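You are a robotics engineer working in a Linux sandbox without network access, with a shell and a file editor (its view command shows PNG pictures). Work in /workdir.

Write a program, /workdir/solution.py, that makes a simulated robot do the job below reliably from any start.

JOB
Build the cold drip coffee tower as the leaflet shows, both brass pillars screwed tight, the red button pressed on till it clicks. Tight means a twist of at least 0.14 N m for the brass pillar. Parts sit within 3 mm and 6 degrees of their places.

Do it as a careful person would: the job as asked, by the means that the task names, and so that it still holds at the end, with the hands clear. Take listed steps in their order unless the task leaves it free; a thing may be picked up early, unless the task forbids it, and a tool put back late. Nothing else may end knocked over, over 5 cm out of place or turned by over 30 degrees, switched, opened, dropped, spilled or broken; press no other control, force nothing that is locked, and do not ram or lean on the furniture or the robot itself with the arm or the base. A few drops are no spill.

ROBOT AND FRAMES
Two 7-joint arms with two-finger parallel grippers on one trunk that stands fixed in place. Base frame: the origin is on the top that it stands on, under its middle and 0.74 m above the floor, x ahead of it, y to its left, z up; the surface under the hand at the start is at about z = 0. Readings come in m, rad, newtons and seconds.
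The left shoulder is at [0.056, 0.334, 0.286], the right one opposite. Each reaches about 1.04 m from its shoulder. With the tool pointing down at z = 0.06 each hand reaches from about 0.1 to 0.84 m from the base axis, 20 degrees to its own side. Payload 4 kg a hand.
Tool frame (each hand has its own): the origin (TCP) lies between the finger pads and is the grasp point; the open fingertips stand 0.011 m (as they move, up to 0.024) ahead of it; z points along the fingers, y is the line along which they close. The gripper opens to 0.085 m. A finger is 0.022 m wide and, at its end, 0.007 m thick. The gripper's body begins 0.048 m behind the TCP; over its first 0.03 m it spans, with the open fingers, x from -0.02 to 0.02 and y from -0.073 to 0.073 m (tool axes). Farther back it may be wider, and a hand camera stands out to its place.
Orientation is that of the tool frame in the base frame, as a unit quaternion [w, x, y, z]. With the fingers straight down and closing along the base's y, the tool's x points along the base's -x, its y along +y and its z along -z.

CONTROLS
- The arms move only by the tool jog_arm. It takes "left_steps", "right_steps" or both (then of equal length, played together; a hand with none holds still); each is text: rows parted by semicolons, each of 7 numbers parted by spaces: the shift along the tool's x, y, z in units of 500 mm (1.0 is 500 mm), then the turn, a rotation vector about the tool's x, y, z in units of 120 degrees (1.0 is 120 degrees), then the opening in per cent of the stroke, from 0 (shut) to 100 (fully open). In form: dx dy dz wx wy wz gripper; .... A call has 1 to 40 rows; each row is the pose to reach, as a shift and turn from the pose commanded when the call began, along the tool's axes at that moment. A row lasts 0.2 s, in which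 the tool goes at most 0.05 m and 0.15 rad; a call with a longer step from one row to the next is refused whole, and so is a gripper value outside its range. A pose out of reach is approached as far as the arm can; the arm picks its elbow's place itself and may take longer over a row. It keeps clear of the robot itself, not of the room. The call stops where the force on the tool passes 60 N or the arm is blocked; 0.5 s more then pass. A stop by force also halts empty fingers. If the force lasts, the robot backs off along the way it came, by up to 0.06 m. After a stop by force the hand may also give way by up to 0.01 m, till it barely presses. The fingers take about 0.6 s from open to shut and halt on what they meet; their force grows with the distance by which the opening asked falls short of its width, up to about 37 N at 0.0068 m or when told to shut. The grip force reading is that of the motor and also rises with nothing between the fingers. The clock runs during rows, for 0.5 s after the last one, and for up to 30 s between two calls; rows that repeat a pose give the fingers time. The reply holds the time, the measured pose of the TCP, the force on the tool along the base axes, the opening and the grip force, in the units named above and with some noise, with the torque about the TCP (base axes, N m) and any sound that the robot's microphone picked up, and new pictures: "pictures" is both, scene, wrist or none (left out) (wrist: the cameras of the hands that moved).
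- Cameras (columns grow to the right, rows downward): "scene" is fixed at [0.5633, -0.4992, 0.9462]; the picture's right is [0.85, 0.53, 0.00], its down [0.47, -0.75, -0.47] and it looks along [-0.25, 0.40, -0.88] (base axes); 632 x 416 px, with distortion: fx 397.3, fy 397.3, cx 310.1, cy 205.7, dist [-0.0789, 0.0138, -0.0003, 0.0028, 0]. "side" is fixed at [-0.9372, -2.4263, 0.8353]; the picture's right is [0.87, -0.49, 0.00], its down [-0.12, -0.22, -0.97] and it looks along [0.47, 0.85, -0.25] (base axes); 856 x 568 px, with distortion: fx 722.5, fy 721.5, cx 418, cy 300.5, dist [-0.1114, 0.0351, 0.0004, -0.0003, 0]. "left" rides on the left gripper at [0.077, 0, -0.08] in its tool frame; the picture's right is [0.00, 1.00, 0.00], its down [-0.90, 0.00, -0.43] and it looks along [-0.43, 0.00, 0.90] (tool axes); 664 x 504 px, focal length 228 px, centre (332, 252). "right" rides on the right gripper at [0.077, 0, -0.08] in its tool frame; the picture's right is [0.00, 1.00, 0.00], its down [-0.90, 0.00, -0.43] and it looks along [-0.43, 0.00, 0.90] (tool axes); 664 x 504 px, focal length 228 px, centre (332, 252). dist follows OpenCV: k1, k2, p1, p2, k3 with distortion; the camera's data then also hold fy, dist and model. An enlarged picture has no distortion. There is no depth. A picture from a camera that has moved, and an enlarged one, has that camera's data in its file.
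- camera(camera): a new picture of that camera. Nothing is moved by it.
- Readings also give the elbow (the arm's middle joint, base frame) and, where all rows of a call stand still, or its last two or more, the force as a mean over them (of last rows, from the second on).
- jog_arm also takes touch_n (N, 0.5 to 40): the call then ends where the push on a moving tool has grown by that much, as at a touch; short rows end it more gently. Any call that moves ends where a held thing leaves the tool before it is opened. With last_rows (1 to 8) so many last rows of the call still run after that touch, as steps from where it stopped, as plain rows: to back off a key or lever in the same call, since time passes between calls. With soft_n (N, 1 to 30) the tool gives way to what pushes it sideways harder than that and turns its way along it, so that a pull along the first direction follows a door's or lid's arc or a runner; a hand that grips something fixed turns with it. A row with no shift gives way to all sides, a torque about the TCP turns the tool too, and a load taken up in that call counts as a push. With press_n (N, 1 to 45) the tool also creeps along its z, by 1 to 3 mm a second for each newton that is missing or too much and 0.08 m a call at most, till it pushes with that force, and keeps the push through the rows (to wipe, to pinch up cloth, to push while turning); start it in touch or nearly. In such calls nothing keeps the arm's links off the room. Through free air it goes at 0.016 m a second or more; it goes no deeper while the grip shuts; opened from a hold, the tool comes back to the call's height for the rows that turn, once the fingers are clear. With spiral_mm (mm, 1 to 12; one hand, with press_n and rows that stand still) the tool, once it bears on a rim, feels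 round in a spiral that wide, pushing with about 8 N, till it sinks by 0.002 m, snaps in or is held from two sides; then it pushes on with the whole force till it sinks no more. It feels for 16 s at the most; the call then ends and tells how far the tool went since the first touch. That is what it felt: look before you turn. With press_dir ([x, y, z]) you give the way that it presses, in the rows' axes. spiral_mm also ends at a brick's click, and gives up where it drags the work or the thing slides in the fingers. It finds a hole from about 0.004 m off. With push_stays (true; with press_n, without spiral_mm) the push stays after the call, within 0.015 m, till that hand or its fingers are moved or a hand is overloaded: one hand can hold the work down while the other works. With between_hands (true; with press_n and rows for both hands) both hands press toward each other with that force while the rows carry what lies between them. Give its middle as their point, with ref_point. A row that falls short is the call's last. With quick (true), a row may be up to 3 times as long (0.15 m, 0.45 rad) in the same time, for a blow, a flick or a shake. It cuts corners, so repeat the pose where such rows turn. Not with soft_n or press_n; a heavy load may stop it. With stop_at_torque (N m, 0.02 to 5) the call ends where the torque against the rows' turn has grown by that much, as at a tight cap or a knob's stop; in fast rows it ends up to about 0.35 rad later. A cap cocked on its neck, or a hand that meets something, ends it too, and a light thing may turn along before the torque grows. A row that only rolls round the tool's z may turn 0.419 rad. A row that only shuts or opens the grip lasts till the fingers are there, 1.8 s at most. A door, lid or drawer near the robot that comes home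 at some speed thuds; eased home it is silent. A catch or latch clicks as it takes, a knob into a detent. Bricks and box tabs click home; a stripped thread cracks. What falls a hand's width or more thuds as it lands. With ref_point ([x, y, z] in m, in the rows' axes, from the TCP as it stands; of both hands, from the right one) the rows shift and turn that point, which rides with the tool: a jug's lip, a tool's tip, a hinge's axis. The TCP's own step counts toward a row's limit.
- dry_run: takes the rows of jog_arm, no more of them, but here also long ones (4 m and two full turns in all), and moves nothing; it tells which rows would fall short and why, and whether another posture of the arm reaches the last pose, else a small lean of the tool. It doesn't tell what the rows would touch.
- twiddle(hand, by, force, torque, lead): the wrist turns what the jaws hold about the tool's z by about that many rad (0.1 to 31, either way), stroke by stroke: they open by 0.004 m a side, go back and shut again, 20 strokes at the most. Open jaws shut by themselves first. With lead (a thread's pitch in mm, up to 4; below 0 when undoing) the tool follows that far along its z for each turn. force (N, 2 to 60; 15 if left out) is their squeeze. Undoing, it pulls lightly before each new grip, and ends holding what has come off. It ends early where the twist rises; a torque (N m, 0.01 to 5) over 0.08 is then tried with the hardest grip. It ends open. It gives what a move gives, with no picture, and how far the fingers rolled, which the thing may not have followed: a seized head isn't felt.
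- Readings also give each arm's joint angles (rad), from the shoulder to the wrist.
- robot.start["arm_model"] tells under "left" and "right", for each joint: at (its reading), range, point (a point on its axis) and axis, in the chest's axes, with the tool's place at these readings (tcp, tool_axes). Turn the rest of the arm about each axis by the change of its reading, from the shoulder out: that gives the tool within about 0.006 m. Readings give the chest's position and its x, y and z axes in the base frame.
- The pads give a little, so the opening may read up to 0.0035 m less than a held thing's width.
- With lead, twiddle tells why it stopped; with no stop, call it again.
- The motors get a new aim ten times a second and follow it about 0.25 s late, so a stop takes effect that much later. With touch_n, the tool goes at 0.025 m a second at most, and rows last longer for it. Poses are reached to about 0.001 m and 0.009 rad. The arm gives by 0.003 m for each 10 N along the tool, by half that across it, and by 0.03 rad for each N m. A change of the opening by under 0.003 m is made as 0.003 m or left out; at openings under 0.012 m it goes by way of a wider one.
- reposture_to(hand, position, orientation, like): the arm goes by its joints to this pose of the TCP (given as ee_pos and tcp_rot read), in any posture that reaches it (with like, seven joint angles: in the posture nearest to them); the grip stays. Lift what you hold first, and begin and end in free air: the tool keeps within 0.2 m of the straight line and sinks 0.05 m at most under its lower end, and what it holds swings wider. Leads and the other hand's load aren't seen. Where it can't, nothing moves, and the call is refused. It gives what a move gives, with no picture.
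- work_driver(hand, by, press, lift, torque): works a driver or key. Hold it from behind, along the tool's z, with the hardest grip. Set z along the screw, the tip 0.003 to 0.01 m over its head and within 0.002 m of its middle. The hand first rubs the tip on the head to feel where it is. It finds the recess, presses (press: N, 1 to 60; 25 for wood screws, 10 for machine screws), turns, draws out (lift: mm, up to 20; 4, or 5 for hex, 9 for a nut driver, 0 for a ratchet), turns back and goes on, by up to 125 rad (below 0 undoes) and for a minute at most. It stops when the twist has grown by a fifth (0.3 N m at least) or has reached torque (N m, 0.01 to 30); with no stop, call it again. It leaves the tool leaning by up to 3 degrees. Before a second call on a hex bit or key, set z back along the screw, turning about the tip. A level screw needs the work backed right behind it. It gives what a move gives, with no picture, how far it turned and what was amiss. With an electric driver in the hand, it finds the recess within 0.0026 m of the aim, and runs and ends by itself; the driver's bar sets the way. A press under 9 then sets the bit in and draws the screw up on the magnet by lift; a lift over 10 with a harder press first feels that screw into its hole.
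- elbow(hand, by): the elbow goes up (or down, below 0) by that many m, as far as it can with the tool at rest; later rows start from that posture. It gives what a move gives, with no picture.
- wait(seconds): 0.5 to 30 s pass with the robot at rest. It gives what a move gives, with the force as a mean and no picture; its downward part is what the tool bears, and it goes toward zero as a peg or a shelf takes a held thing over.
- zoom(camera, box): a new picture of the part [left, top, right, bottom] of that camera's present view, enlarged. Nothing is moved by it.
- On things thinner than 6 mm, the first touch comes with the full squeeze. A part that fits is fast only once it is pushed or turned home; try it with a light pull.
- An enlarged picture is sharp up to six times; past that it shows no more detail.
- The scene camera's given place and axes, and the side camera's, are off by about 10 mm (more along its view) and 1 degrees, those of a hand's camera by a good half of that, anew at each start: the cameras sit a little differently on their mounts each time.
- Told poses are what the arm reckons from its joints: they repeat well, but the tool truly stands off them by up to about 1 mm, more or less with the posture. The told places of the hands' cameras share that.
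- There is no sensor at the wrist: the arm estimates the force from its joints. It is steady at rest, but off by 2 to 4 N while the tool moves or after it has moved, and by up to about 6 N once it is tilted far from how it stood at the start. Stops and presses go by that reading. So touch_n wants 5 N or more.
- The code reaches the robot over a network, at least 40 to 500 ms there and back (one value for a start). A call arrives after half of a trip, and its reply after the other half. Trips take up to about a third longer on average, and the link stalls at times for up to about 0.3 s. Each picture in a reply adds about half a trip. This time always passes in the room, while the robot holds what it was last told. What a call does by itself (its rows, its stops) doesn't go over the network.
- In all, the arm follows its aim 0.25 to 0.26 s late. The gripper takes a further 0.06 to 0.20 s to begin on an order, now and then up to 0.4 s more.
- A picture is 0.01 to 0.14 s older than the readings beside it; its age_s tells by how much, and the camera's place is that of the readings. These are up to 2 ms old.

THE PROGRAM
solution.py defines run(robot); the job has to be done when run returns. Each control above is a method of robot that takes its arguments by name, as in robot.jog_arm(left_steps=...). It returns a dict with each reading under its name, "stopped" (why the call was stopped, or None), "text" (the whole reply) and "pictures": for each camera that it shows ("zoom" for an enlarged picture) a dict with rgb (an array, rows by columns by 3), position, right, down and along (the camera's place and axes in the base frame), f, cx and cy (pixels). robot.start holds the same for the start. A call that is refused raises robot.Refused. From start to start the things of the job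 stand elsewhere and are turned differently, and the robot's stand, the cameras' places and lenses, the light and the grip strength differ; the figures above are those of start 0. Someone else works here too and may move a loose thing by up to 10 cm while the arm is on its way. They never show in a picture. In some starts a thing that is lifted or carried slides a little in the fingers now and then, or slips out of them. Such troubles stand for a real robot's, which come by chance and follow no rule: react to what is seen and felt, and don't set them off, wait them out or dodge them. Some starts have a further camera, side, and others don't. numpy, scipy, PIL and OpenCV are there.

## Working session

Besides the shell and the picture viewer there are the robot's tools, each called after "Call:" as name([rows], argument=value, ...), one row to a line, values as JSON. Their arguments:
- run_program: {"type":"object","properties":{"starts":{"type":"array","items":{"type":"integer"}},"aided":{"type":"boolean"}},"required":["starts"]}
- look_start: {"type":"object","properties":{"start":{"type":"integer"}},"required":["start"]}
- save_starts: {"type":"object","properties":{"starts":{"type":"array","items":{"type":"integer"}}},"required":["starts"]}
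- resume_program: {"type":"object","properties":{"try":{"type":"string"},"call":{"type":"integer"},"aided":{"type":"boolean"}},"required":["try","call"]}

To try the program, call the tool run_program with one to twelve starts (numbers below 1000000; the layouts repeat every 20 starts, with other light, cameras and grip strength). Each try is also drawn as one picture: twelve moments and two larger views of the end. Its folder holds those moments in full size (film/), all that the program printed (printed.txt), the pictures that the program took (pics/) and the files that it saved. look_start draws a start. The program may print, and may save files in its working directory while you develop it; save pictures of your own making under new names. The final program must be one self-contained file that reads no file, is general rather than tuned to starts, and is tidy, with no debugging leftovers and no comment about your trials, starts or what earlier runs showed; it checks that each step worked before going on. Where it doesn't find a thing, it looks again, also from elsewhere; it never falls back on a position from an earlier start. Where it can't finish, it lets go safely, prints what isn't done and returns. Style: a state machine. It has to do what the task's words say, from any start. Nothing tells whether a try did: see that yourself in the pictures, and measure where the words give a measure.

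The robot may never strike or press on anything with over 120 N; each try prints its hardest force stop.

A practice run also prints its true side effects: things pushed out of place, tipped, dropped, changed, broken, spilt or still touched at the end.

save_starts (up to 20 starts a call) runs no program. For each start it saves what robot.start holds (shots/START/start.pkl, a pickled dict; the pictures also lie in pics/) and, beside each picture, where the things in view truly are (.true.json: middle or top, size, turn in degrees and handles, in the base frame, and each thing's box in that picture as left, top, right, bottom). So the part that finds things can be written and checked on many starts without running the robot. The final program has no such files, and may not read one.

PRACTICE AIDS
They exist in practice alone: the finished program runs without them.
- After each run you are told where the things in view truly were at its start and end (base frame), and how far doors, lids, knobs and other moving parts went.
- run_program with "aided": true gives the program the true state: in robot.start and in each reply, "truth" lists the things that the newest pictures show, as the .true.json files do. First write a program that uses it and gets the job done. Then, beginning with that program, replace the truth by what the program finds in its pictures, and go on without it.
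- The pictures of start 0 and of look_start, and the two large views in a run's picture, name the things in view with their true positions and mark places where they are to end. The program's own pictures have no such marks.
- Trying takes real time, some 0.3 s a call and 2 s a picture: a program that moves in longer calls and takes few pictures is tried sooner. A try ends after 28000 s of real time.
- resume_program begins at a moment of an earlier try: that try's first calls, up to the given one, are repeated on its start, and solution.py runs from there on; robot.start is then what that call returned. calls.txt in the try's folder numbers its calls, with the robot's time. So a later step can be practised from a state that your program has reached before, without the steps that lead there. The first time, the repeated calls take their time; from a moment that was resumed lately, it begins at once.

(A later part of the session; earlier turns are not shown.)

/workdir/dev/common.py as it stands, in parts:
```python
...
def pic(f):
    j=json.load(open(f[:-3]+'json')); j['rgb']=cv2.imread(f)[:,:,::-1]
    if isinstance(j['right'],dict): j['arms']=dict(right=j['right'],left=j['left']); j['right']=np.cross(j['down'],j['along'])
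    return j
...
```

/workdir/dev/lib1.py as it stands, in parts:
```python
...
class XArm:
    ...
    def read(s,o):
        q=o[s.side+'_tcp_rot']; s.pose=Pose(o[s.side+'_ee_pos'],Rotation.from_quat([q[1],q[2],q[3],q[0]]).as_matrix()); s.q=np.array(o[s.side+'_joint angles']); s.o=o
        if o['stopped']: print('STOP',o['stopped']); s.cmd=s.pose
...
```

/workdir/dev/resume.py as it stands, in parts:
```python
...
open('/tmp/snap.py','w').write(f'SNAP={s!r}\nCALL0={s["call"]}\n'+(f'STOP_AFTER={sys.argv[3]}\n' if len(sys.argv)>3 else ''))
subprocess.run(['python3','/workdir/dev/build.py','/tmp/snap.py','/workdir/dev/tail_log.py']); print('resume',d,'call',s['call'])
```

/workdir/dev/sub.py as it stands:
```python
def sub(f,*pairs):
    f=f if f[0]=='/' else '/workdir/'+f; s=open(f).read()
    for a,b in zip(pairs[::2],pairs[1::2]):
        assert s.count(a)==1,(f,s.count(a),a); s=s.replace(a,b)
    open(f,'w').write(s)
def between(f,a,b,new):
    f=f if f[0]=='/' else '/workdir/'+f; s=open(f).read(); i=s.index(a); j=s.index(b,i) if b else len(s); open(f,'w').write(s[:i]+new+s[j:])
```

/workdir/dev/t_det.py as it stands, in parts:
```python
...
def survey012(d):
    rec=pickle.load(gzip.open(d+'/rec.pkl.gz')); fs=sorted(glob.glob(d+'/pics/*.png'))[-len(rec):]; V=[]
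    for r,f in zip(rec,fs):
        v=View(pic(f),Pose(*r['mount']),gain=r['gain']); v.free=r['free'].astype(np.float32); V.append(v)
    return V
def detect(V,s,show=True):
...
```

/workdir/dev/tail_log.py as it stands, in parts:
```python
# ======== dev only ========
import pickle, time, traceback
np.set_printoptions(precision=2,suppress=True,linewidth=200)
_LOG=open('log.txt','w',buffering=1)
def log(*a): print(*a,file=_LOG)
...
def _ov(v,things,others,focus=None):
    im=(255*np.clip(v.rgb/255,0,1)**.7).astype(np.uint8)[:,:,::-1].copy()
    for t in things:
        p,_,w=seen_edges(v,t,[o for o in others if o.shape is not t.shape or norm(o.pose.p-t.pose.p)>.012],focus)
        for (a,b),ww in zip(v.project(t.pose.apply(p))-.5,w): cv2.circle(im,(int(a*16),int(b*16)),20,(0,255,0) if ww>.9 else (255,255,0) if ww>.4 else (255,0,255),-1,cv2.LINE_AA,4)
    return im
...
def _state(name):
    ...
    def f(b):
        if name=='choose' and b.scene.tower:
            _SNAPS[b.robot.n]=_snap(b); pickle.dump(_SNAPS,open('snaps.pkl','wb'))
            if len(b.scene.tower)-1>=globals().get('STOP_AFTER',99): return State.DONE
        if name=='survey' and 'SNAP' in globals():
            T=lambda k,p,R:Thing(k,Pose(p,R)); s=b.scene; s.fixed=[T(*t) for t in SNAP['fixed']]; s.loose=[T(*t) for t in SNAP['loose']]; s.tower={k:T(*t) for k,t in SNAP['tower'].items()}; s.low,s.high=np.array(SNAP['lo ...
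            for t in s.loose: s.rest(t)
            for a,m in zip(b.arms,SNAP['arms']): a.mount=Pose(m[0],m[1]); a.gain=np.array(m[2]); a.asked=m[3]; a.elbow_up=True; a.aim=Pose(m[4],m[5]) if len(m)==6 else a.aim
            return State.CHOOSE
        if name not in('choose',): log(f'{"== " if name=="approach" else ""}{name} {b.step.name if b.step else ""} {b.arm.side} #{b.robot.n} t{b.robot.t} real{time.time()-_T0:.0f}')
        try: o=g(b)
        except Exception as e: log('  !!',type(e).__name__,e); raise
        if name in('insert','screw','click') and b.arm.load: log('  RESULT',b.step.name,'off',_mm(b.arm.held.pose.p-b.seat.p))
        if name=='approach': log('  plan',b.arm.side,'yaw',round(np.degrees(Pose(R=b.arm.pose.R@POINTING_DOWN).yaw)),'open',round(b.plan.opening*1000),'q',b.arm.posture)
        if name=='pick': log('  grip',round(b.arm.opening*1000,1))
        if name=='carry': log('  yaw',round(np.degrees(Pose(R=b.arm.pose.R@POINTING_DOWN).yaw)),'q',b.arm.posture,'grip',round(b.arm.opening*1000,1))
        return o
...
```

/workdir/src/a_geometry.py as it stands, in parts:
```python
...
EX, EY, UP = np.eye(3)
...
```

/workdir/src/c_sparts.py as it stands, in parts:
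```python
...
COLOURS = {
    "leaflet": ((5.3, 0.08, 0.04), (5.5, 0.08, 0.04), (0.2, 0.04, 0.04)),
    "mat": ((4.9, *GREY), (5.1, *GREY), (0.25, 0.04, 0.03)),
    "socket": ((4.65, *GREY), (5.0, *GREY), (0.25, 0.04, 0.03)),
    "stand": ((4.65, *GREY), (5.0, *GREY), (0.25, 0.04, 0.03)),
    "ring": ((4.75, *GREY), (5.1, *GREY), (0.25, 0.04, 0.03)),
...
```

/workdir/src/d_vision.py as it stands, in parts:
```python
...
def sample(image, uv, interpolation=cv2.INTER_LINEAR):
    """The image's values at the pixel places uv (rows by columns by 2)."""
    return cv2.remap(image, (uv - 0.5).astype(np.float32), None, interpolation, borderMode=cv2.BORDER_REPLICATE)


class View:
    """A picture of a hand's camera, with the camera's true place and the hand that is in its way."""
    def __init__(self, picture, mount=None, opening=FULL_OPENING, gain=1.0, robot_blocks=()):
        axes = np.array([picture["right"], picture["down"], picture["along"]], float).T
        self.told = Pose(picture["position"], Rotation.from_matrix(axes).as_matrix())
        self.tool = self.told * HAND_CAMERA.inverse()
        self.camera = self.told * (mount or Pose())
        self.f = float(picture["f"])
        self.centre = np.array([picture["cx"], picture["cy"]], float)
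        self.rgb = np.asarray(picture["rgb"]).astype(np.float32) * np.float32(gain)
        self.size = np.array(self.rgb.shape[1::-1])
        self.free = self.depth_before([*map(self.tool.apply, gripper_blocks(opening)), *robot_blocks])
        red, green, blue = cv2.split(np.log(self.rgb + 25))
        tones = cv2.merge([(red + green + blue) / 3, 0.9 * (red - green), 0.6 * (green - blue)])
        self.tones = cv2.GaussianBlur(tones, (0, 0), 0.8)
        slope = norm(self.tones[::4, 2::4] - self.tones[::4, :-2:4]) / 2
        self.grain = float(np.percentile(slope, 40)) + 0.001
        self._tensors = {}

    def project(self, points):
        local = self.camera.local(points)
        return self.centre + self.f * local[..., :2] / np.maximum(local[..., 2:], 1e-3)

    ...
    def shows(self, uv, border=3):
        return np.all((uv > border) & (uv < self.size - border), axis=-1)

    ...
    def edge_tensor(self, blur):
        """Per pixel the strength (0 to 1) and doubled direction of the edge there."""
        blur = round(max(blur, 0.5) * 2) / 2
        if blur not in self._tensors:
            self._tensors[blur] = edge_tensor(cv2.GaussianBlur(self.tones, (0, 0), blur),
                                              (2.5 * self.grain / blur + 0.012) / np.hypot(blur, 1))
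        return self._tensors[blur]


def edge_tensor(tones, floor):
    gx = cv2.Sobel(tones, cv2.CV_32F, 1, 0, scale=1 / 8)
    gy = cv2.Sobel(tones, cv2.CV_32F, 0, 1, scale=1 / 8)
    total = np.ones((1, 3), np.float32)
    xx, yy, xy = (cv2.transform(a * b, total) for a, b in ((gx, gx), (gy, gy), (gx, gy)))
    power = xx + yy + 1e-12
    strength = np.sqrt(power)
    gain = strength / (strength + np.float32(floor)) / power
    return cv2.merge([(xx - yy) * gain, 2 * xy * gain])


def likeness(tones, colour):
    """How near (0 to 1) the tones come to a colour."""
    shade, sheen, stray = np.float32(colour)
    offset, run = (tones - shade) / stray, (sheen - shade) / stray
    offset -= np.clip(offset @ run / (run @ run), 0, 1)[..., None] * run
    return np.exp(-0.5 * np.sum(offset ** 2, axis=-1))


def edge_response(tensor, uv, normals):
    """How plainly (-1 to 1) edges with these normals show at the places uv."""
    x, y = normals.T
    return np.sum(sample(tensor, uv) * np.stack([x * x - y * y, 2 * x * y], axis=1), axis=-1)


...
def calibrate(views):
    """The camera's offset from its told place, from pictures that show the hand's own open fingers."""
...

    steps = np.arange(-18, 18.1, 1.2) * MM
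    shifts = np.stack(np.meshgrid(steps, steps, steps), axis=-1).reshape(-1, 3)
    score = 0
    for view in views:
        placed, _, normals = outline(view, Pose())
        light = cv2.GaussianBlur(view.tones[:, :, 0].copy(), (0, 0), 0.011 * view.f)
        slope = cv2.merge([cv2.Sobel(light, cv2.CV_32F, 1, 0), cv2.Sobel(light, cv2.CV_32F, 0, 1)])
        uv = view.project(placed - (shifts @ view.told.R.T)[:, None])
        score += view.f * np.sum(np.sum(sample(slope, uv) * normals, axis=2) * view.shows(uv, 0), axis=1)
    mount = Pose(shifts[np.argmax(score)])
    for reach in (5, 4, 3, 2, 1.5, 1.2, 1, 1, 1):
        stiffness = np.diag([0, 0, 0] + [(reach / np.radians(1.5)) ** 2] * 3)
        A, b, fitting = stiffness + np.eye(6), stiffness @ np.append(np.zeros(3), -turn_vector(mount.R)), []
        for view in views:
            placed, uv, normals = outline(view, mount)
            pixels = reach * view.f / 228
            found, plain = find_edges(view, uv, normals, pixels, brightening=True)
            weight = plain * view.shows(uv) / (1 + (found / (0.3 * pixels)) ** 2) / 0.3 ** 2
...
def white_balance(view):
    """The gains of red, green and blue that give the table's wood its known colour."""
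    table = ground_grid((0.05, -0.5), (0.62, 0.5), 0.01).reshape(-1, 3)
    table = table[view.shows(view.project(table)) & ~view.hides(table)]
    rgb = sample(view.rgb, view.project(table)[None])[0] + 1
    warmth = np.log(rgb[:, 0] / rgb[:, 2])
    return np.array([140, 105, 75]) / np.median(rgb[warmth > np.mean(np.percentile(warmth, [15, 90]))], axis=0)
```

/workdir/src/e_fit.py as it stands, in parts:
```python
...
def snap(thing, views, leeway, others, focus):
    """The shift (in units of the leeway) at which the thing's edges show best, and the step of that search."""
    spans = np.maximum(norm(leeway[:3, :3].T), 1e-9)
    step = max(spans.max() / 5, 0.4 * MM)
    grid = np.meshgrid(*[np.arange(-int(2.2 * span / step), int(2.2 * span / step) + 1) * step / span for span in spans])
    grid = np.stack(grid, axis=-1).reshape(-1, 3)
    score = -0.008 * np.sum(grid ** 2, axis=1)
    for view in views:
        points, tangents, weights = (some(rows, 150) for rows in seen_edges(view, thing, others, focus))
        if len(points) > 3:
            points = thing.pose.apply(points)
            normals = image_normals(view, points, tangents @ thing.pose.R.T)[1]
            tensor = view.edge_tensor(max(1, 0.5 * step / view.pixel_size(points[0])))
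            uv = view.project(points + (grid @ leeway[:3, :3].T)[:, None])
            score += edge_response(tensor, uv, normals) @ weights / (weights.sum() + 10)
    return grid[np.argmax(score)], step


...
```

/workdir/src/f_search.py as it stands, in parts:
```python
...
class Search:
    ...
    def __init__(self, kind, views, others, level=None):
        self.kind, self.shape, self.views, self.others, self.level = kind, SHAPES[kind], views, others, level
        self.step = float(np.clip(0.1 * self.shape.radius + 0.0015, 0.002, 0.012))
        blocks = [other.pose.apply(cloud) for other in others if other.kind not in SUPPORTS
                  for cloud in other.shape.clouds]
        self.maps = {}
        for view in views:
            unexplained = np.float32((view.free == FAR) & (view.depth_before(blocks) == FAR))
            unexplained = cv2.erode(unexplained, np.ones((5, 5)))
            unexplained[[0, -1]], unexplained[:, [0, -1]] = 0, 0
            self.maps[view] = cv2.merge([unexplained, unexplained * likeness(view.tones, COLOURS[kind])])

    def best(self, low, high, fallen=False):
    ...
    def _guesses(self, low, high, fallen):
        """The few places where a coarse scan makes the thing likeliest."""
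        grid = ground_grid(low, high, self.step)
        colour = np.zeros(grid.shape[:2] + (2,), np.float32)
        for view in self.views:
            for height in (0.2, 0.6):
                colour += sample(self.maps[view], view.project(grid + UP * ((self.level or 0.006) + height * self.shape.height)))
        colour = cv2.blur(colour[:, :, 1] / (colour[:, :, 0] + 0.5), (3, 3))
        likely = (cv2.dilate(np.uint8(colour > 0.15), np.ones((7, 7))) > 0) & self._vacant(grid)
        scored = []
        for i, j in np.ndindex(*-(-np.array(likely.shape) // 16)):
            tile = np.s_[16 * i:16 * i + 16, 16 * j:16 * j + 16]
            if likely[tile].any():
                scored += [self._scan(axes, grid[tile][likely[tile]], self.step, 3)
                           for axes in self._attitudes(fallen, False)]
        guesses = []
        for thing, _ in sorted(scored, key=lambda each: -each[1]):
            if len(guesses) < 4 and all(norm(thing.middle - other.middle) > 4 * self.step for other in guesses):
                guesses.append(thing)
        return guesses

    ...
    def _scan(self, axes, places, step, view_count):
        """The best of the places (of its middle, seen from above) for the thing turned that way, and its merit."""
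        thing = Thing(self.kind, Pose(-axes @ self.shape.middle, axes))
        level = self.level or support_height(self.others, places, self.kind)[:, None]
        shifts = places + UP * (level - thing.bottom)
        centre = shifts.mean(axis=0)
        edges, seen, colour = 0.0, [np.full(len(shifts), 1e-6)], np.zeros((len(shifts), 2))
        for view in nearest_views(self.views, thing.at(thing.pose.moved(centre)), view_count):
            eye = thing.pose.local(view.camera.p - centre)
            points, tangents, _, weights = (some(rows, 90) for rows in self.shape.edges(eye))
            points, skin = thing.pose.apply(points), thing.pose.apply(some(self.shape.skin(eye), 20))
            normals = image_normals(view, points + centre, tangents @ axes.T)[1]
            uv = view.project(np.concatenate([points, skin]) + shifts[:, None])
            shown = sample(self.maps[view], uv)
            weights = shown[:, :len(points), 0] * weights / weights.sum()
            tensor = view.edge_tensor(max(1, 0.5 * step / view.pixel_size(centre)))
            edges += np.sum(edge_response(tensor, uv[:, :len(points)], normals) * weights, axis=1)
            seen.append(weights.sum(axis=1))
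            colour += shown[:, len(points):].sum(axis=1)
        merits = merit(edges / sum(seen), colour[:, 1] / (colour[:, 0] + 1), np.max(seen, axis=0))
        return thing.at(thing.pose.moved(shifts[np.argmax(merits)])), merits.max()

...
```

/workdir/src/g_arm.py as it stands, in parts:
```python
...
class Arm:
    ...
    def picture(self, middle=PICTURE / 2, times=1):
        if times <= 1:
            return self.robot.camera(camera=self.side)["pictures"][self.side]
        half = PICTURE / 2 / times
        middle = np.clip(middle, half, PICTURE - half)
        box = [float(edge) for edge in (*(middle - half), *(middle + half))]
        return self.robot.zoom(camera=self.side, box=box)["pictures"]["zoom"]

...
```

```bash
cd /workdir; cat > dev/ev.sh <<'E'
#!/bin/sh
# ev.sh RUN : only the notable events
grep -n '!!\|GRIPDIP\|SLID\|GONE\|spiral\|^set_down\|^search\|^recover\|REFUSED\|Traceback\|Error\|heard: [^s]' /workdir/runs/$1/log.txt | sed 's/lean\[0\. 0\.\] //; s/stopped in row //; s/ (\(left\|right\) hand)//; s/  */ /g' | cut -c1-${2:-200}
E
chmod +x dev/ev.sh; for s in 5 9 16; do echo == $s; dev/ev.sh 019_start$s; done;  echo == 2; dev/ev.sh 019_start2 | head -30
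```

```text
== 5
194:set_down chamber right #205 t600.8 real1824
315: load#338 finial[345.1 74.8 205. ] lean[0.4 0.3] tool-d[ 1.4 0.1 -2.7] 2.7:[0.24, 0.46] -1.3:[0.72, -0.03] -8.1:[-0.01, 0.03] -18.5:[0.07, 0.0] SLID
== 9
== 16
108: #118 t246.6 jog_arm {} p[373.8 370.2 72.9] F[-0.4, 2.1, -2.2] w51.2 g0.4 GRIPDIP 24.5->0.4
109: !! Slip the deck slipped out of the fingers
110:recover lower deck left #118 t246.6 real1097
268:search upper deck right #283 t748.5 real2111
388: load#438 rod[ 410.8 -340. 39.1] lean[0.7 0.6] tool-d[-1.2 0.3 9.1] -0.1:[0.34] -5.1:[0.56] -9.1:[0.58] -17.1:[0.42] SLID
399: #449 t1030.4 jog_arm {'press_n': 10, 'spiral_mm': 3} p[296.8 60.1 236.2] F[2.0, 0.4, 1.0] w5.2 g22.5 the right tool went since the first touch: [0.0005, -0.0025, -0.0279] | 3: it sank and bears a
485: !! Trouble it doesn't sit in its place
486:recover button right #538 t1155.7 real2941
487:search button right #540 t1159.2 real2943
490: !! Trouble it is nowhere to be seen
491:recover button right #567 t1195.7 real3013
492:search button right #569 t1199.3 real3016
494: !! Trouble it is nowhere to be seen
== 2
67: load#74 carafe[134.1 71.4 145.4] lean[-0.1 0.1] tool-d[-0.2 0. 9.9] -0.3:[0.13] -5.5:[0.21] -9.9:[0.37] -14.4:[0.25] SLID
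200:set_down chamber right #214 t845.6 real2090
214:set_down chamber right #230 t873.5 real2137
228:set_down chamber right #246 t900.3 real2183
242:set_down chamber right #263 t929.7 real2228
256:set_down chamber right #279 t955.8 real2273
270:set_down chamber right #295 t982.6 real2323
284:set_down chamber right #311 t1009.5 real2368
285: load#313 chamber[ 479.7 -250.6 14.3] lean[ 0.7 -0.2] tool-d[-0. 0.6 20.8] -0.3:[0.08] -4.3:[0.13] -15.0:[0.26] -20.8:[0.57] SLID
298:set_down chamber right #328 t1036.3 real2412
312:set_down chamber right #344 t1063.1 real2463
326:set_down chamber right #360 t1090.5 real2521
340:set_down chamber right #376 t1116.7 real2569
354:set_down chamber right #392 t1143.9 real2614
368:set_down chamber right #408 t1170.0 real2662
382:set_down chamber right #424 t1196.5 real2715
396:set_down chamber right #440 t1222.5 real2771
410:set_down chamber right #456 t1248.6 real2826
424:set_down chamber right #472 t1275.1 real2879
438:set_down chamber right #488 t1301.3 real2929
452:set_down chamber right #504 t1327.9 real2979
464: load#520 chamber[ 480.1 -251.1 35.2] lean[-0. 0.1] tool-d[0.3 0.3 5. ] -0.4:[0.23] -5.0:[0.56] -6.7:[0.41] -19.6:[0.16] SLID
466:set_down chamber right #520 t1354.2 real3029
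480:set_down chamber right #536 t1380.5 real3079
494:set_down chamber right #552 t1407.2 real3130
508:set_down chamber right #568 t1433.0 real3177
522:set_down chamber right #584 t1459.1 real3226
536:set_down chamber right #600 t1486.3 real3279
550:set_down chamber right #616 t1512.7 real3331
564:set_down chamber right #632 t1539.2 real3385
```

```bash
cd /workdir; dmesg 2>/dev/null | grep -i "killed process" | cut -c1-170 | tail -9; dev/ev.sh 019_start2 | grep -v set_down | tail -8; sed -n '186,216p' runs/019_start2/log.txt | cut -c1-200; cat dev/t_det.py
```

```text
67: load#74 carafe[134.1 71.4 145.4] lean[-0.1 0.1] tool-d[-0.2 0. 9.9] -0.3:[0.13] -5.5:[0.21] -9.9:[0.37] -14.4:[0.25] SLID
285: load#313 chamber[ 479.7 -250.6 14.3] lean[ 0.7 -0.2] tool-d[-0. 0.6 20.8] -0.3:[0.08] -4.3:[0.13] -15.0:[0.26] -20.8:[0.57] SLID
464: load#520 chamber[ 480.1 -251.1 35.2] lean[-0. 0.1] tool-d[0.3 0.3 5. ] -0.4:[0.23] -5.0:[0.56] -6.7:[0.41] -19.6:[0.16] SLID
895: !! Trouble it is not under the hand
verify second pillar left #200 t820.5 real2052
  fit#203 side_view deck[191.4  51.6 100.4] lean[0. 0.] yaw 0.6 d[3.3 0.3 0.1] tool-d[-3.1 -1.3 -0.1] ev[0.73]
  fit#203 inspect pillar[245.3  52.8 108.4] lean[-0.  -0.1] d[0.1 0.1 0.2] tool-d[-0.1  0.1 -0.2] ev[0.4, 0.66]
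== approach chamber left #203 t822.1 real2058
  plan right yaw 150 open 66 q [ 0.8   0.46 -0.06  1.8   0.04  0.89 -1.4 ]
locate chamber right #205 t835.1 real2070
  near 0.70 chamber[346.9 -11.8   0.2] lean[0. 0.]
pick chamber right #207 t835.1 real2074
  fit#209 pick chamber[346.5 -11.9   0.1] lean[0. 0.] d[-0.4 -0.1  0.1] tool-d[-0.3  0.3 -0.1] ev[0.64]
  #211 t842.1 jog_arm {'touch_n': 12} p[346.4 -12.6  43.6] F[0.8, 0.1, 1.8] w65.9 g0.1 
  grip 41.3
carry chamber right #213 t845.6 real2087
  load#214 chamber[346.7 -11.9  40.7] lean[ 0. -0.] tool-d[0. 0. 0.] 0.0:[0.49] -0.7:[0.41] -6.1:[0.16] -17.5:[0.1]
  yaw 150 q [ 0.81  0.58 -0.04  1.88  0.04  0.68 -1.39] grip 41.3
set_down chamber right #214 t845.6 real2090
  load#216 chamber[ 478.9 -250.3   34.7] lean[-0.1 -0.2] tool-d[0. 0. 0.] -0.2:[0.48] -1.3:[0.42] -5.7:[0.22] -17.8:[0.1]
  #218 t857.2 jog_arm {'touch_n': 7.0} p[ 480.1 -250.3   43.9] F[-0.2, -0.3, 1.8] w41.3 g21.7 stopped in row 19 (right hand): TOUCH
== approach chamber right #220 t860.6 real2115
  plan right yaw 120 open 66 q [ 0.31  0.46  0.17  1.8  -0.1   0.89 -1.14]
locate chamber right #221 t862.8 real2117
  near 0.70 chamber[ 480.5 -250.8   -0. ] lean[0. 0.]
pick chamber right #223 t862.8 real2121
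  fit#225 pick chamber[ 480.1 -250.5    0.1] lean[-0. -0.] d[-0.3  0.3  0.1] tool-d[-0.4  0.1 -0.1] ev[0.69]
  #227 t870.1 jog_arm {'touch_n': 12} p[ 479.9 -250.    43.8] F[1.1, -1.0, 1.8] w65.6 g0.0 
  grip 41.9
carry chamber right #229 t873.5 real2135
  load#230 chamber[ 480.6 -250.3   40.4] lean[ 0. -0.] tool-d[0. 0. 0.] -0.4:[0.5] -1.7:[0.41] -6.2:[0.24] -17.7:[0.1]
  yaw 120 q [ 0.29  0.58  0.15  1.89 -0.14  0.68 -1.1 ] grip 41.9
set_down chamber right #230 t873.5 real2137
  load#232 chamber[ 480.  -250.2   34.8] lean[ 0.  -0.1] tool-d[0. 0. 0.] 0.1:[0.48] -0.7:[0.43] -8.9:[0.12] -18.5:[0.13]
  #234 t884.2 jog_arm {'touch_n': 7.0} p[ 479.1 -249.7   44.4] F[-0.3, -0.6, 1.6] w41.6 g21.5 stopped in row 19 (right hand): TOUCH
exec(open('dev/common.py').read())
import gzip
ORDER='leaflet mat mat base deck deck coaster tank collar chamber spreader seat pillar pillar filter finial finial button lid stand carafe ring'.split()
def survey012(d):
    rec=pickle.load(gzip.open(d+'/rec.pkl.gz')); fs=sorted(glob.glob(d+'/pics/*.png'))[-len(rec):]; V=[]
    for r,f in zip(rec,fs):
        v=View(pic(f),Pose(*r['mount']),gain=r['gain']); v.free=r['free'].astype(np.float32); V.append(v)
    return V
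def detect(V,s,show=True):
    lo,hi=table_bounds(V); print('table',lo,hi); T=[]; TT=true_things(s); out=[]
    for k in ORDER:
        t0=time.time(); S=Search(k,V,T); t,e=S.best(lo,hi); dt=time.time()-t0
        if t is None: out.append(f'{k}:NONE'); continue
        T.append(t); c=[(norm(t.middle-o.middle),o.tilt) for o in TT if o.kind==k.replace('stand','rod')]; err=min(c) if c else (0,0)
        last=ORDER.count(k)==sum(o.kind==k for o in T); e2=Search(k,V,T).best(lo,hi)[1] if last and show else 0
        out.append(f'{k} {e:.2f}/{e2:.2f} {err[0]*1000:.0f}mm'+(f' t{np.degrees(t.pose.tilt):.0f}/{err[1]}' if k!='leaflet' and (err[1] or t.pose.tilt>.01) else '')+f' {dt:.0f}s')
    print(s,' | '.join(out)); return T
if __name__=='__main__':
    for a in sys.argv[1:]:
        s=int(a.split('start')[-1]); V=survey012(a) if 'start' in a else survey006(s); T=detect(V,s)
    sheet([overlay(v,T,T) for v in V[1::2]],4)
```

```bash
cd /workdir; sed -n '104,122p;262,274p;378,408p;468,488p' runs/019_start16/log.txt | cut -c1-220 | sed 's/lean\[0\. 0\.\] //; s/  */ /g'; grep search runs/019_start16/log.txt | head -26 | cut -c1-100
```

```text
 near 0.74 deck[374.1 370.7 16. ] yaw 90.0
pick lower deck left #112 t236.4 real1083
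 fit#114 pick deck[373.7 370.3 16. ] yaw 90.0 d[-0.3 -0.4 0. ] tool-d[-0.4 -0.3 -0. ] ev[0.78]
 #116 t243.2 jog_arm {'touch_n': 12} p[373.7 370.5 32.2] F[-0.8, 0.0, -0.3] w84.8 g0.1 
 #118 t246.6 jog_arm {} p[373.8 370.2 72.9] F[-0.4, 2.1, -2.2] w51.2 g0.4 GRIPDIP 24.5->0.4
 !! Slip the deck slipped out of the fingers
recover lower deck left #118 t246.6 real1097
== approach lower deck left #120 t249.2 real1101
 plan left yaw -90 open 84 q [ 0.18 0.43 0.39 1.88 -0.21 0.88 -1.25]
locate lower deck left #121 t251.3 real1104
 near 0.74 deck[464.1 370.3 16. ] yaw 90.0
pick lower deck left #123 t251.3 real1108
 fit#125 pick deck[464.1 370.4 16. ] yaw 90.0 d[-0. 0.1 -0. ] tool-d[ 0.1 -0. 0. ] ev[0.75]
 #127 t257.7 jog_arm {'touch_n': 12} p[463.7 370.5 32.6] F[-0.9, -0.1, -1.6] w83.6 g0.0 
 grip 60.0
carry lower deck left #129 t261.1 real1119
 load#130 deck[464.2 370.5 55.2] lean[-0. 0.] yaw 90.0 tool-d[0. 0. 0.] 0.6:[0.72] 0.5:[0.72] -6.9:[0.23] -19.3:[0.09]
 yaw 90 q [ 0.63 0.19 -0.35 2.16 0.09 0.81 0.54] grip 60.0
align lower deck left #131 t268.8 real1132
 #278 t744.1 jog_arm {'touch_n': 7.0} p[296. 64.2 167.9] F[0.0, -0.6, 1.4] w45.2 g23.5 stopped in row 7 (right hand): TOUCH
 RESULT spreader off [0.5 0.2 0.2]
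release spreader right #278 t744.1 real2101
verify spreader right #280 t747.1 real2105
 fit#283 side_view deck[294.9 64.6 99.8] yaw 89.9 d[-1.3 1. -0.4] tool-d[-1.5 0.7 0.4] ev[0.58]
 fit#283 inspect spreader[296.1 63.6 140.3] lean[-0.8 -0.1] d[0.3 0.3 0. ] tool-d[-0.1 -0.4 -0. ] ev[0.88, 0.25]
search upper deck right #283 t748.5 real2111
 search deck 0.72 deck[373. 370. 16.6] yaw 90.7 [5s]
== approach upper deck right #306 t788.5 real2178
 plan left yaw 91 open 84 q [-0.52 0.29 -0.47 2.13 0.18 0.77 1.49]
locate upper deck left #308 t805.3 real2194
 near 0.77 deck[372.3 369.9 16. ] yaw 90.7
pick upper deck left #310 t805.3 real2197
 fit#428 inspect seat[295.7 63.3 159.8] lean[0.1 0.2] d[-0.5 -0.2 -0.1] tool-d[-0.4 -0.4 0.1] ev[0.73, 0.34]
== approach rod right #428 t992.8 real2564
 plan right yaw -150 open 29 q [-2.4 -0.55 -1.98 2.01 -0.62 0.99 1.26]
locate rod right #429 t999.0 real2571
 near 0.48 rod[ 409.4 -340.3 7.9] lean[0. 0.]
pick rod right #431 t999.0 real2575
 fit#433 pick rod[ 411.3 -339.3 7.9] d[ 1.9 1. -0.1] tool-d[2.1 0.1 0.1] ev[0.56]
 #435 t1006.0 jog_arm {'touch_n': 12} p[ 411.7 -339.3 71.7] F[0.9, 1.6, 0.3] w28.8 g0.0 
 grip 5.2
carry rod right #437 t1009.0 real2588
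 load#438 rod[ 410.8 -340. 39.1] lean[0.7 0.6] tool-d[-1.2 0.3 9.1] -0.1:[0.34] -5.1:[0.56] -9.1:[0.58] -17.1:[0.42] SLID
 yaw -40 q [-1.83 -0.42 -2.4 1.4 -0.3 1.43 1.86] grip 5.2
align rod right #439 t1014.6 real2598
 load#440 rod[340.7 25.1 240.2] lean[-0.2 -0.2] tool-d[0. 0. 0.] -0.0:[0.27] -2.1:[0.26] -11.4:[0.09] -18.8:[0.11]
 fit#441 track_tower deck[296. 63.5 173.9] yaw 89.9 d[-0.2 0.2 -0.2] tool-d[0.3 0. 0.2] ev[0.51]
 fit#442 measure_mate seat[295.3 63.3 159.7] d[-0.1 -0.2 0. ] tool-d[-0. -0.3 -0. ] ev[0.75]
 #444 t1020.0 jog_arm {'touch_n': 7.0} p[294.9 63.1 280.7] F[0.1, 0.5, 1.0] w5.2 g22.7 
 fit#446 side_view deck[295. 64.3 173.7] yaw 89.9 d[-0.9 0.8 -0.3] tool-d[ 1.2 -0. 0.3] ev[0.61]
 load#446 rod[293.6 63.2 209. ] lean[0.5 0.1] tool-d[ 1.4 -0.7 -1.3] 1.4:[0.23, 0.23] -6.1:[0.13, 0.35] -10.0:[0.1, 0.27] -17.8:[0.06, 0.28]
insert rod right #446 t1020.0 real2616
 #448 t1025.1 jog_arm {'touch_n': 7.0} p[296.2 62.4 264.2] F[0.9, 0.3, 1.2] w5.2 g22.0 stopped in row 9 (right hand): TOUCH
 #449 t1030.4 jog_arm {'press_n': 10, 'spiral_mm': 3} p[296.8 60.1 236.2] F[2.0, 0.4, 1.0] w5.2 g22.5 the right tool went since the first touch: [0.0005, -0.0025, -0.0279] | stopped in row 3 (right hand): it sank and b
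 RESULT rod off [ 1.2 -2.7 -6.7]
release rod right #449 t1030.4 real2646
verify rod right #451 t1033.4 real2652
 fit#454 side_view deck[294.2 64.8 173.9] yaw 89.9 d[-1.8 1.3 -0. ] tool-d[ 2.2 -0.2 0. ] ev[0.65]
 fit#454 inspect rod[294.8 62. 174.1] lean[-0.6 0.8] d[-0.5 -1.3 2.9] tool-d[-0.4 -1.3 -2.9] ev[0.33, 0.27]
== approach tank right #454 t1035.1 real2658
 plan right yaw -80 open 82 q [-2.37 -0.26 -2.01 2.29 -0.34 0.78 2.33]
locate tank right #455 t1040.5 real2666
 near 0.68 tank[ 312.8 -355.5 7.9] lean[0. 0.]
align button right #520 t1136.9 real2888
 load#521 button[352.5 62.8 294.2] lean[ 0.2 -0.1] tool-d[0. 0. 0.] -0.5:[0.46] -1.7:[0.46] -11.6:[0.2] -14.5:[0.12]
 fit#522 track_tower deck[295.1 63.4 173.6] yaw 90.1 d[ 0.2 0.2 -0.1] tool-d[-0.2 0.2 0.1] ev[0.48]
 fit#523 measure_mate rod[293.8 62.2 173.8] lean[-0.6 0.8] d[-0.1 0.3 -0. ] tool-d[0.1 0.3 0. ] ev[0.71]
 #526 t1142.9 jog_arm {'touch_n': 7.0} p[292.9 63.5 294.6] F[1.0, 1.1, 1.1] w15.6 g17.8 
 fit#528 side_view deck[293.6 64.1 173.6] yaw 90.1 d[-1.4 0.7 -0. ] tool-d[1.4 0.7 0. ] ev[0.51]
 load#528 button[292.1 63.2 267. ] lean[-0.4 -0. ] tool-d[ 1.1 -0.3 -0.3] 0.3:[0.41, 0.2] 0.2:[0.38, 0.25] -10.5:[0.17, 0.1] -17.3:[-0.0, 0.04]
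insert button right #528 t1142.9 real2907
 #532 t1149.4 jog_arm {'touch_n': 7.0} p[293.6 63.5 278.1] F[0.8, 0.1, -0.3] w15.6 g17.8 
 RESULT button off [-0.4 -0.2 -0.8]
click button right #532 t1149.4 real2919
 #533 t1151.6 jog_arm {'touch_n': 12} p[294.4 64.4 275.1] F[2.0, -0.4, 0.8] w15.6 g18.4 heard: snap | stopped in row 5 (right hand): TOUCH
 RESULT button off [ 0.5 0.8 -3.8]
release button right #533 t1151.6 real2928
verify button right #535 t1154.0 real2934
 fit#538 side_view deck[293.6 64.1 173.6] yaw 90.1 d[-1.5 0.7 -0. ] tool-d[1.5 0.7 0. ] ev[0.5]
 fit#538 inspect button[293.5 63.4 247.3] lean[-0.5 0.3] d[ 0.5 -0. -4. ] tool-d[-0.5 -0. 4. ] ev[0.76, 0.51]
 !! Trouble it doesn't sit in its place
recover button right #538 t1155.7 real2941
search button right #540 t1159.2 real2943
 search button 0.00 [0s]
  search leaflet 0.66 leaflet[598.8  48.7 126.1] lean[-49.6  -0. ] yaw 0.0 [35s]
  search mat 0.67 mat[ 385.1 -215.3    0.1] lean[0. 0.] yaw -0.0 [228s]
  search mat 0.66 mat[384.2 316.2  -0.3] lean[0. 0.] yaw -0.0 [2s]
  search base 0.64 base[295.3  64.5  -0.2] lean[0. 0.] yaw 90.1 [15s]
  search deck 0.72 deck[374.3 370.9  16.6] lean[0. 0.] yaw 90.0 [7s]
  search deck 0.71 deck[464.3 371.3  16.1] lean[0. 0.] yaw 89.9 [7s]
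  search coaster 0.74 coaster[309.2 211.   15.7] lean[0. 0.] [3s]
  search tank 0.63 tank[ 313.5 -355.1    8.5] lean[0. 0.] [3s]
  search collar 0.79 collar[ 559.8 -205.6    1.2] lean[0. 0.] [2s]
  search chamber 0.54 chamber[ 184.6 -265.4   -0.1] lean[0. 0.] [6s]
  search spreader 0.86 spreader[146.2 -76.6   0.2] lean[0. 0.] [2s]
  search seat 0.67 seat[ 530.2 -359.4    1.1] lean[0. 0.] [8s]
  search pillar 0.63 pillar[469.1 195.9   8.5] lean[0. 0.] [7s]
  search pillar 0.60 pillar[469.1 251.    8.3] lean[0. 0.] [4s]
  search filter 0.46 filter[ 395.1 -187.5    8.1] lean[0. 0.] [4s]
  search finial 0.77 finial[394.7 143.   -2. ] lean[0. 0.] [2s]
  search finial 0.76 finial[394.2 251.1   7.4] lean[0. 0.] [3s]
  search button 0.78 button[ 469.1 -242.3    8.7] lean[0. 0.] [1s]
  search lid 0.54 lid[428.6  -2.6  -0.5] lean[0. 0.] [6s]
  search stand 0.44 stand[ 415.1 -337.4    8.1] lean[0. 0.] [4s]
  search carafe 0.45 carafe[ 209.3 -175.    -0. ] lean[0. 0.] [10s]
  search ring 0.66 ring[ 387.  -273.1    8.2] lean[0. 0.] [3s]
search upper deck right #283 t748.5 real2111
  search deck 0.72 deck[373.  370.   16.6] lean[0. 0.] yaw 90.7 [5s]
search button right #540 t1159.2 real2943
  search button 0.00  [0s]
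```

```bash
cd /workdir
cat > /tmp/t.py <<'E'
import resource,sys
exec(open('dev/t_det.py').read().split("if __name__")[0])
print('base MB',resource.getrusage(0).ru_maxrss/1e3); t0=time.process_time()
V=survey012('runs/012_start35'); print(len(V),'views MB',resource.getrusage(0).ru_maxrss/1e3); detect(V,35,False); print('peak MB',resource.getrusage(0).ru_maxrss/1e3,'cpu',time.process_time()-t0,[sorted(v._tensors) for v in V[:4]])
E
python3 /tmp/t.py
cat > /tmp/e.py <<'E'
exec(open('/workdir/dev/sub.py').read())
sub('src/d_vision.py','''        self.rgb = np.asarray(picture["rgb"]).astype(np.float32) * np.float32(gain)
''','''        self.rgb = np.asarray(picture["rgb"])
''','cv2.split(np.log(self.rgb + 25))','cv2.split(np.log(self.rgb * np.float32(gain) + np.float32(25)))',
'''        """Per pixel the strength (0 to 1) and doubled direction of the edge there."""
        blur = round(max(blur, 0.5) * 2) / 2
''','''        """Per pixel the strength and doubled direction of the edge there, as two bytes."""
        blur = 1.4 ** round(np.log(blur) / np.log(1.4))
''','''    return cv2.merge([(xx - yy) * gain, 2 * xy * gain])''','''    return np.uint8(128.5 + 127 * cv2.merge([(xx - yy) * gain, 2 * xy * gain]))''',
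'''    return np.sum(sample(tensor, uv) * np.stack([x * x - y * y, 2 * x * y], axis=1), axis=-1)''',
'''    first, second = cv2.split((sample(tensor, uv) - np.float32(128)) / 127)
    return first * (x * x - y * y) + second * (2 * x * y)''',
'''    rgb = sample(view.rgb, view.project(table)[None])[0] + 1''','''    rgb = sample(view.rgb, view.project(table)[None])[0] + 1.0''')
sub('dev/tail_log.py','np.clip(v.rgb/255,0,1)**.7','np.clip(v.rgb*v.gain/255,0,1)**.7','_LOG=open','cv2.setNumThreads(1)\n_LOG=open',"real{time.time()-_T0:.0f}'","real{time.time()-_T0:.0f} cpu{time.process_time():.0f} mb{resource.getrusage(0).ru_maxrss//1000}'","import pickle, time, traceback","import pickle, time, traceback, resource")
E
python3 /tmp/e.py; python3 /tmp/t.py; python3 -c "import threadpoolctl" ; env | grep -i thread
```

```text
base MB 84.3
14 views MB 241.436
table [-0.06 -0.49] [0.72 0.69]
35 leaflet 0.78/0.00 0mm 2s | mat 0.66/0.00 0mm 2s | mat 0.63/0.00 0mm 1s | base 0.64/0.00 2mm 9s | deck 0.70/0.00 2mm 6s | deck 0.69/0.00 2mm 6s | coaster 0.74/0.00 2mm 2s | tank 0.64/0.00 2mm 3s | collar 0.87/0.00 1mm 2s | chamber 0.57/0.00 1mm 3s | spreader 0.88/0.00 2mm 2s | seat 0.61/0.00 2mm 4s | pillar 0.63/0.00 1mm 3s | pillar 0.61/0.00 54mm 3s | filter 0.49/0.00 1mm 2s | finial 0.76/0.00 1mm 1s | finial 0.54/0.00 1mm 1s | button 0.74/0.00 0mm 1s | lid 0.66/0.00 1mm 3s | stand 0.47/0.00 1mm 2s | carafe 0.41/0.00 1mm 4s | ring 0.70/0.00 0mm 1s
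peak MB 915.952 cpu 73.703589557 [[1.0, 1.5, 2.0, 2.5, 3.0, 3.5, 4.0, 5.0, 5.5], [1.0, 1.5, 2.0, 2.5, 3.0, 3.5, 4.0, 4.5, 5.0, 5.5, 6.0, 6.5, 7.0, 7.5, 8.0, 8.5, 10.0, 10.5, 11.5, 13.5, 16.5], [1.0, 1.5, 2.0, 2.5, 3.0, 3.5, 4.0, 4.5, 5.0, 5.5, 6.5], [1.0, 1.5, 2.0, 2.5, 3.0, 3.5, 4.5, 5.5, 6.0, 6.5, 7.0, 7.5, 8.0, 8.5, 10.0, 10.5, 11.5, 12.0, 12.5]]
base MB 84.812
14 views MB 203.172
table [-0.06 -0.49] [0.72 0.69]
35 leaflet 0.78/0.00 0mm 2s | mat 0.66/0.00 0mm 1s | mat 0.63/0.00 0mm 1s | base 0.64/0.00 2mm 9s | deck 0.70/0.00 2mm 5s | deck 0.69/0.00 2mm 5s | coaster 0.74/0.00 2mm 2s | tank 0.64/0.00 2mm 3s | collar 0.87/0.00 1mm 2s | chamber 0.57/0.00 1mm 3s | spreader 0.88/0.00 2mm 2s | seat 0.61/0.00 2mm 3s | pillar 0.63/0.00 1mm 3s | pillar 0.61/0.00 54mm 3s | filter 0.49/0.00 1mm 2s | finial 0.76/0.00 1mm 1s | finial 0.54/0.00 1mm 1s | button 0.74/0.00 0mm 1s | lid 0.66/0.00 1mm 3s | stand 0.47/0.00 1mm 2s | carafe 0.41/0.00 1mm 3s | ring 0.70/0.00 0mm 1s
peak MB 445.648 cpu 66.6322792 [[1.0, 1.4, 1.9599999999999997, 2.7439999999999993, 3.8415999999999992, 5.378239999999998], [1.0, 1.4, 1.9599999999999997, 2.7439999999999993, 3.8415999999999992, 5.378239999999998, 7.529535999999998, 10.541350399999995, 14.757890559999993], [1.0, 1.4, 1.9599999999999997, 2.7439999999999993, 3.8415999999999992, 5.378239999999998, 7.529535999999998], [1.0, 1.4, 1.9599999999999997, 2.7439999999999993, 3.8415999999999992, 5.378239999999998, 7.529535999999998, 10.541350399999995, 14.757890559999993]]Traceback (most recent call last):
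  File "<string>", line 1, in <module>
    import threadpoolctl
ModuleNotFoundError: No module named 'threadpoolctl'
```

```bash
cd /workdir; cat > /tmp/t.py <<'E'
import resource,sys,tracemalloc
exec(open('dev/t_det.py').read().split("if __name__")[0])
V=survey012('runs/012_start35'); tracemalloc.start()
def wrapf(o,n):
    g=o[n] if isinstance(o,dict) else getattr(o,n)
    def f(*a,**k):
        c=tracemalloc.get_traced_memory()[0]; tracemalloc.reset_peak(); r=g(*a,**k); p=(tracemalloc.get_traced_memory()[1]-c)/1e6; PK[n]=max(PK.get(n,0),p); return r
    o.__setitem__(n,f) if isinstance(o,dict) else setattr(o,n,f)
PK={}
for n in('snap','table_bounds','calibrate','evidence'): wrapf(globals(),n)
for n in('_scan','__init__'): wrapf(Search,n)
d='runs/012_start35/pics'; calibrate([View(pic(f)) for f in sorted(glob.glob(d+'/*.png')) if 'right' in f][:1]*2)
detect(V,35,False); print(PK, tracemalloc.get_traced_memory()[0]/1e6)
E
python3 /tmp/t.py | tail -1
```

```text
{'calibrate': 345.883555, 'table_bounds': 2.094145, '__init__': 45.877936, '_scan': 28.038255, 'snap': 103.985055, 'evidence': 0.990945} 68.480777
```

```bash
cd /workdir; cat > /tmp/e.py <<'E'
exec(open('/workdir/dev/sub.py').read())
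sub('src/d_vision.py','''        uv = view.project(placed - (shifts @ view.told.R.T)[:, None])
        score += view.f * np.sum(np.sum(sample(slope, uv) * normals, axis=2) * view.shows(uv, 0), axis=1)
''','''        places = (view.project(placed - (some @ view.told.R.T)[:, None]) for some in np.split(shifts, len(steps)))
        score += view.f * np.concatenate([np.sum(np.sum(sample(slope, uv) * normals, axis=2) * view.shows(uv, 0), axis=1)
                                          for uv in places])
''')
sub('src/d_vision.py','(some @ view.told.R.T)[:, None]) for some in','(part @ view.told.R.T)[:, None]) for part in')
sub('src/e_fit.py','''            uv = view.project(points + (grid @ leeway[:3, :3].T)[:, None])
            score += edge_response(tensor, uv, normals) @ weights / (weights.sum() + 10)
''','''            responses = [edge_response(tensor, view.project(points + shifts[:, None]), normals) @ weights
                         for shifts in np.array_split(grid @ leeway[:3, :3].T, 1 + len(grid) // 500)]
            score += np.concatenate(responses) / (weights.sum() + 10)
''')
sub('src/f_search.py','''            self.maps[view] = cv2.merge([unexplained, unexplained * likeness(view.tones, COLOURS[kind])])
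''','''            self.maps[view] = np.uint8(255 * cv2.merge([unexplained, unexplained * likeness(view.tones, COLOURS[kind])]))
''','''                colour += sample(self.maps[view], view.project(grid + UP * ((self.level or 0.006) + height * self.shape.height)))
''','''                uv = view.project(grid + UP * ((self.level or 0.006) + height * self.shape.height))
                colour += sample(self.maps[view], uv) / np.float32(255)
''','''            shown = sample(self.maps[view], uv)
''','''            shown = sample(self.maps[view], uv) / np.float32(255)
''')
E
python3 /tmp/e.py; cat > /tmp/t.py <<'E'
import resource,sys
exec(open('dev/t_det.py').read().split("if __name__")[0])
import cProfile,pstats; cv2.setNumThreads(1)
V=survey012('runs/012_start35'); print(len(V),'views MB',resource.getrusage(0).ru_maxrss/1e3); pr=cProfile.Profile(); pr.enable(); detect(V,35,False); pr.disable(); print('peak MB',resource.getrusage(0).ru_maxrss/1e3,'cpu',time.process_time()); pstats.Stats(pr).sort_stats('tottime').print_stats(14)
E
python3 /tmp/t.py | cut -c1-700
```

```text
14 views MB 203.18
table [-0.06 -0.49] [0.72 0.69]
35 leaflet 0.78/0.00 0mm 2s | mat 0.66/0.00 0mm 1s | mat 0.63/0.00 0mm 1s | base 0.64/0.00 2mm 9s | deck 0.70/0.00 2mm 6s | deck 0.69/0.00 2mm 5s | coaster 0.74/0.00 2mm 2s | tank 0.64/0.00 2mm 3s | collar 0.87/0.00 1mm 2s | chamber 0.57/0.00 1mm 3s | spreader 0.88/0.00 2mm 2s | seat 0.61/0.00 2mm 3s | pillar 0.63/0.00 1mm 4s | pillar 0.61/0.00 54mm 4s | filter 0.49/0.00 1mm 2s | finial 0.76/0.00 1mm 2s | finial 0.54/0.00 1mm 2s | button 0.74/0.00 0mm 1s | lid 0.66/0.00 1mm 3s | stand 0.47/0.00 1mm 2s | carafe 0.41/0.00 1mm 4s | ring 0.70/0.00 0mm 1s
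peak MB 311.52 cpu 61.071198986
         17699444 function calls (17699430 primitive calls) in 60.324 seconds

   Ordered by: internal time
   List reduced from 381 to 14 due to restriction <14>

   ncalls  tottime  percall  cumtime  percall filename:lineno(function)
   202687    7.653    0.000   12.039    0.000 /workdir/src/d_vision.py:47(project)
    27564    6.608    0.000    7.076    0.000 /workdir/src/c_shapes.py:102(blocks)
    43334    6.050    0.000    6.050    0.000 {remap}
   444810    5.050    0.000    5.120    0.000 /workdir/src/a_geometry.py:78(local)
   602979    4.328    0.000    4.328    0.000 {method 'reduce' of 'numpy.ufunc' objects}
     4809    3.002    0.001   34.172    0.007 /workdir/src/f_search.py:109(_scan)
      856    2.324    0.003    3.803    0.004 /workdir/src/d_vision.py:108(likeness)
      142    2.280    0.016   10.397    0.073 /workdir/src/e_fit.py:59(snap)
    19231    1.373    0.000   13.986    0.001 /workdir/src/c_shapes.py:184(edges)
    19380    1.155    0.000    5.041    0.000 /workdir/src/d_vision.py:116(edge_response)
   393578    0.874    0.000    0.933    0.000 /workdir/src/a_geometry.py:75(apply)
    44581    0.709    0.000    4.969    0.000 /workdir/src/c_shapes.py:81(limbs)
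    24040    0.659    0.000    1.622    0.000 /workdir/src/c_shapes.py:149(blocks)
```

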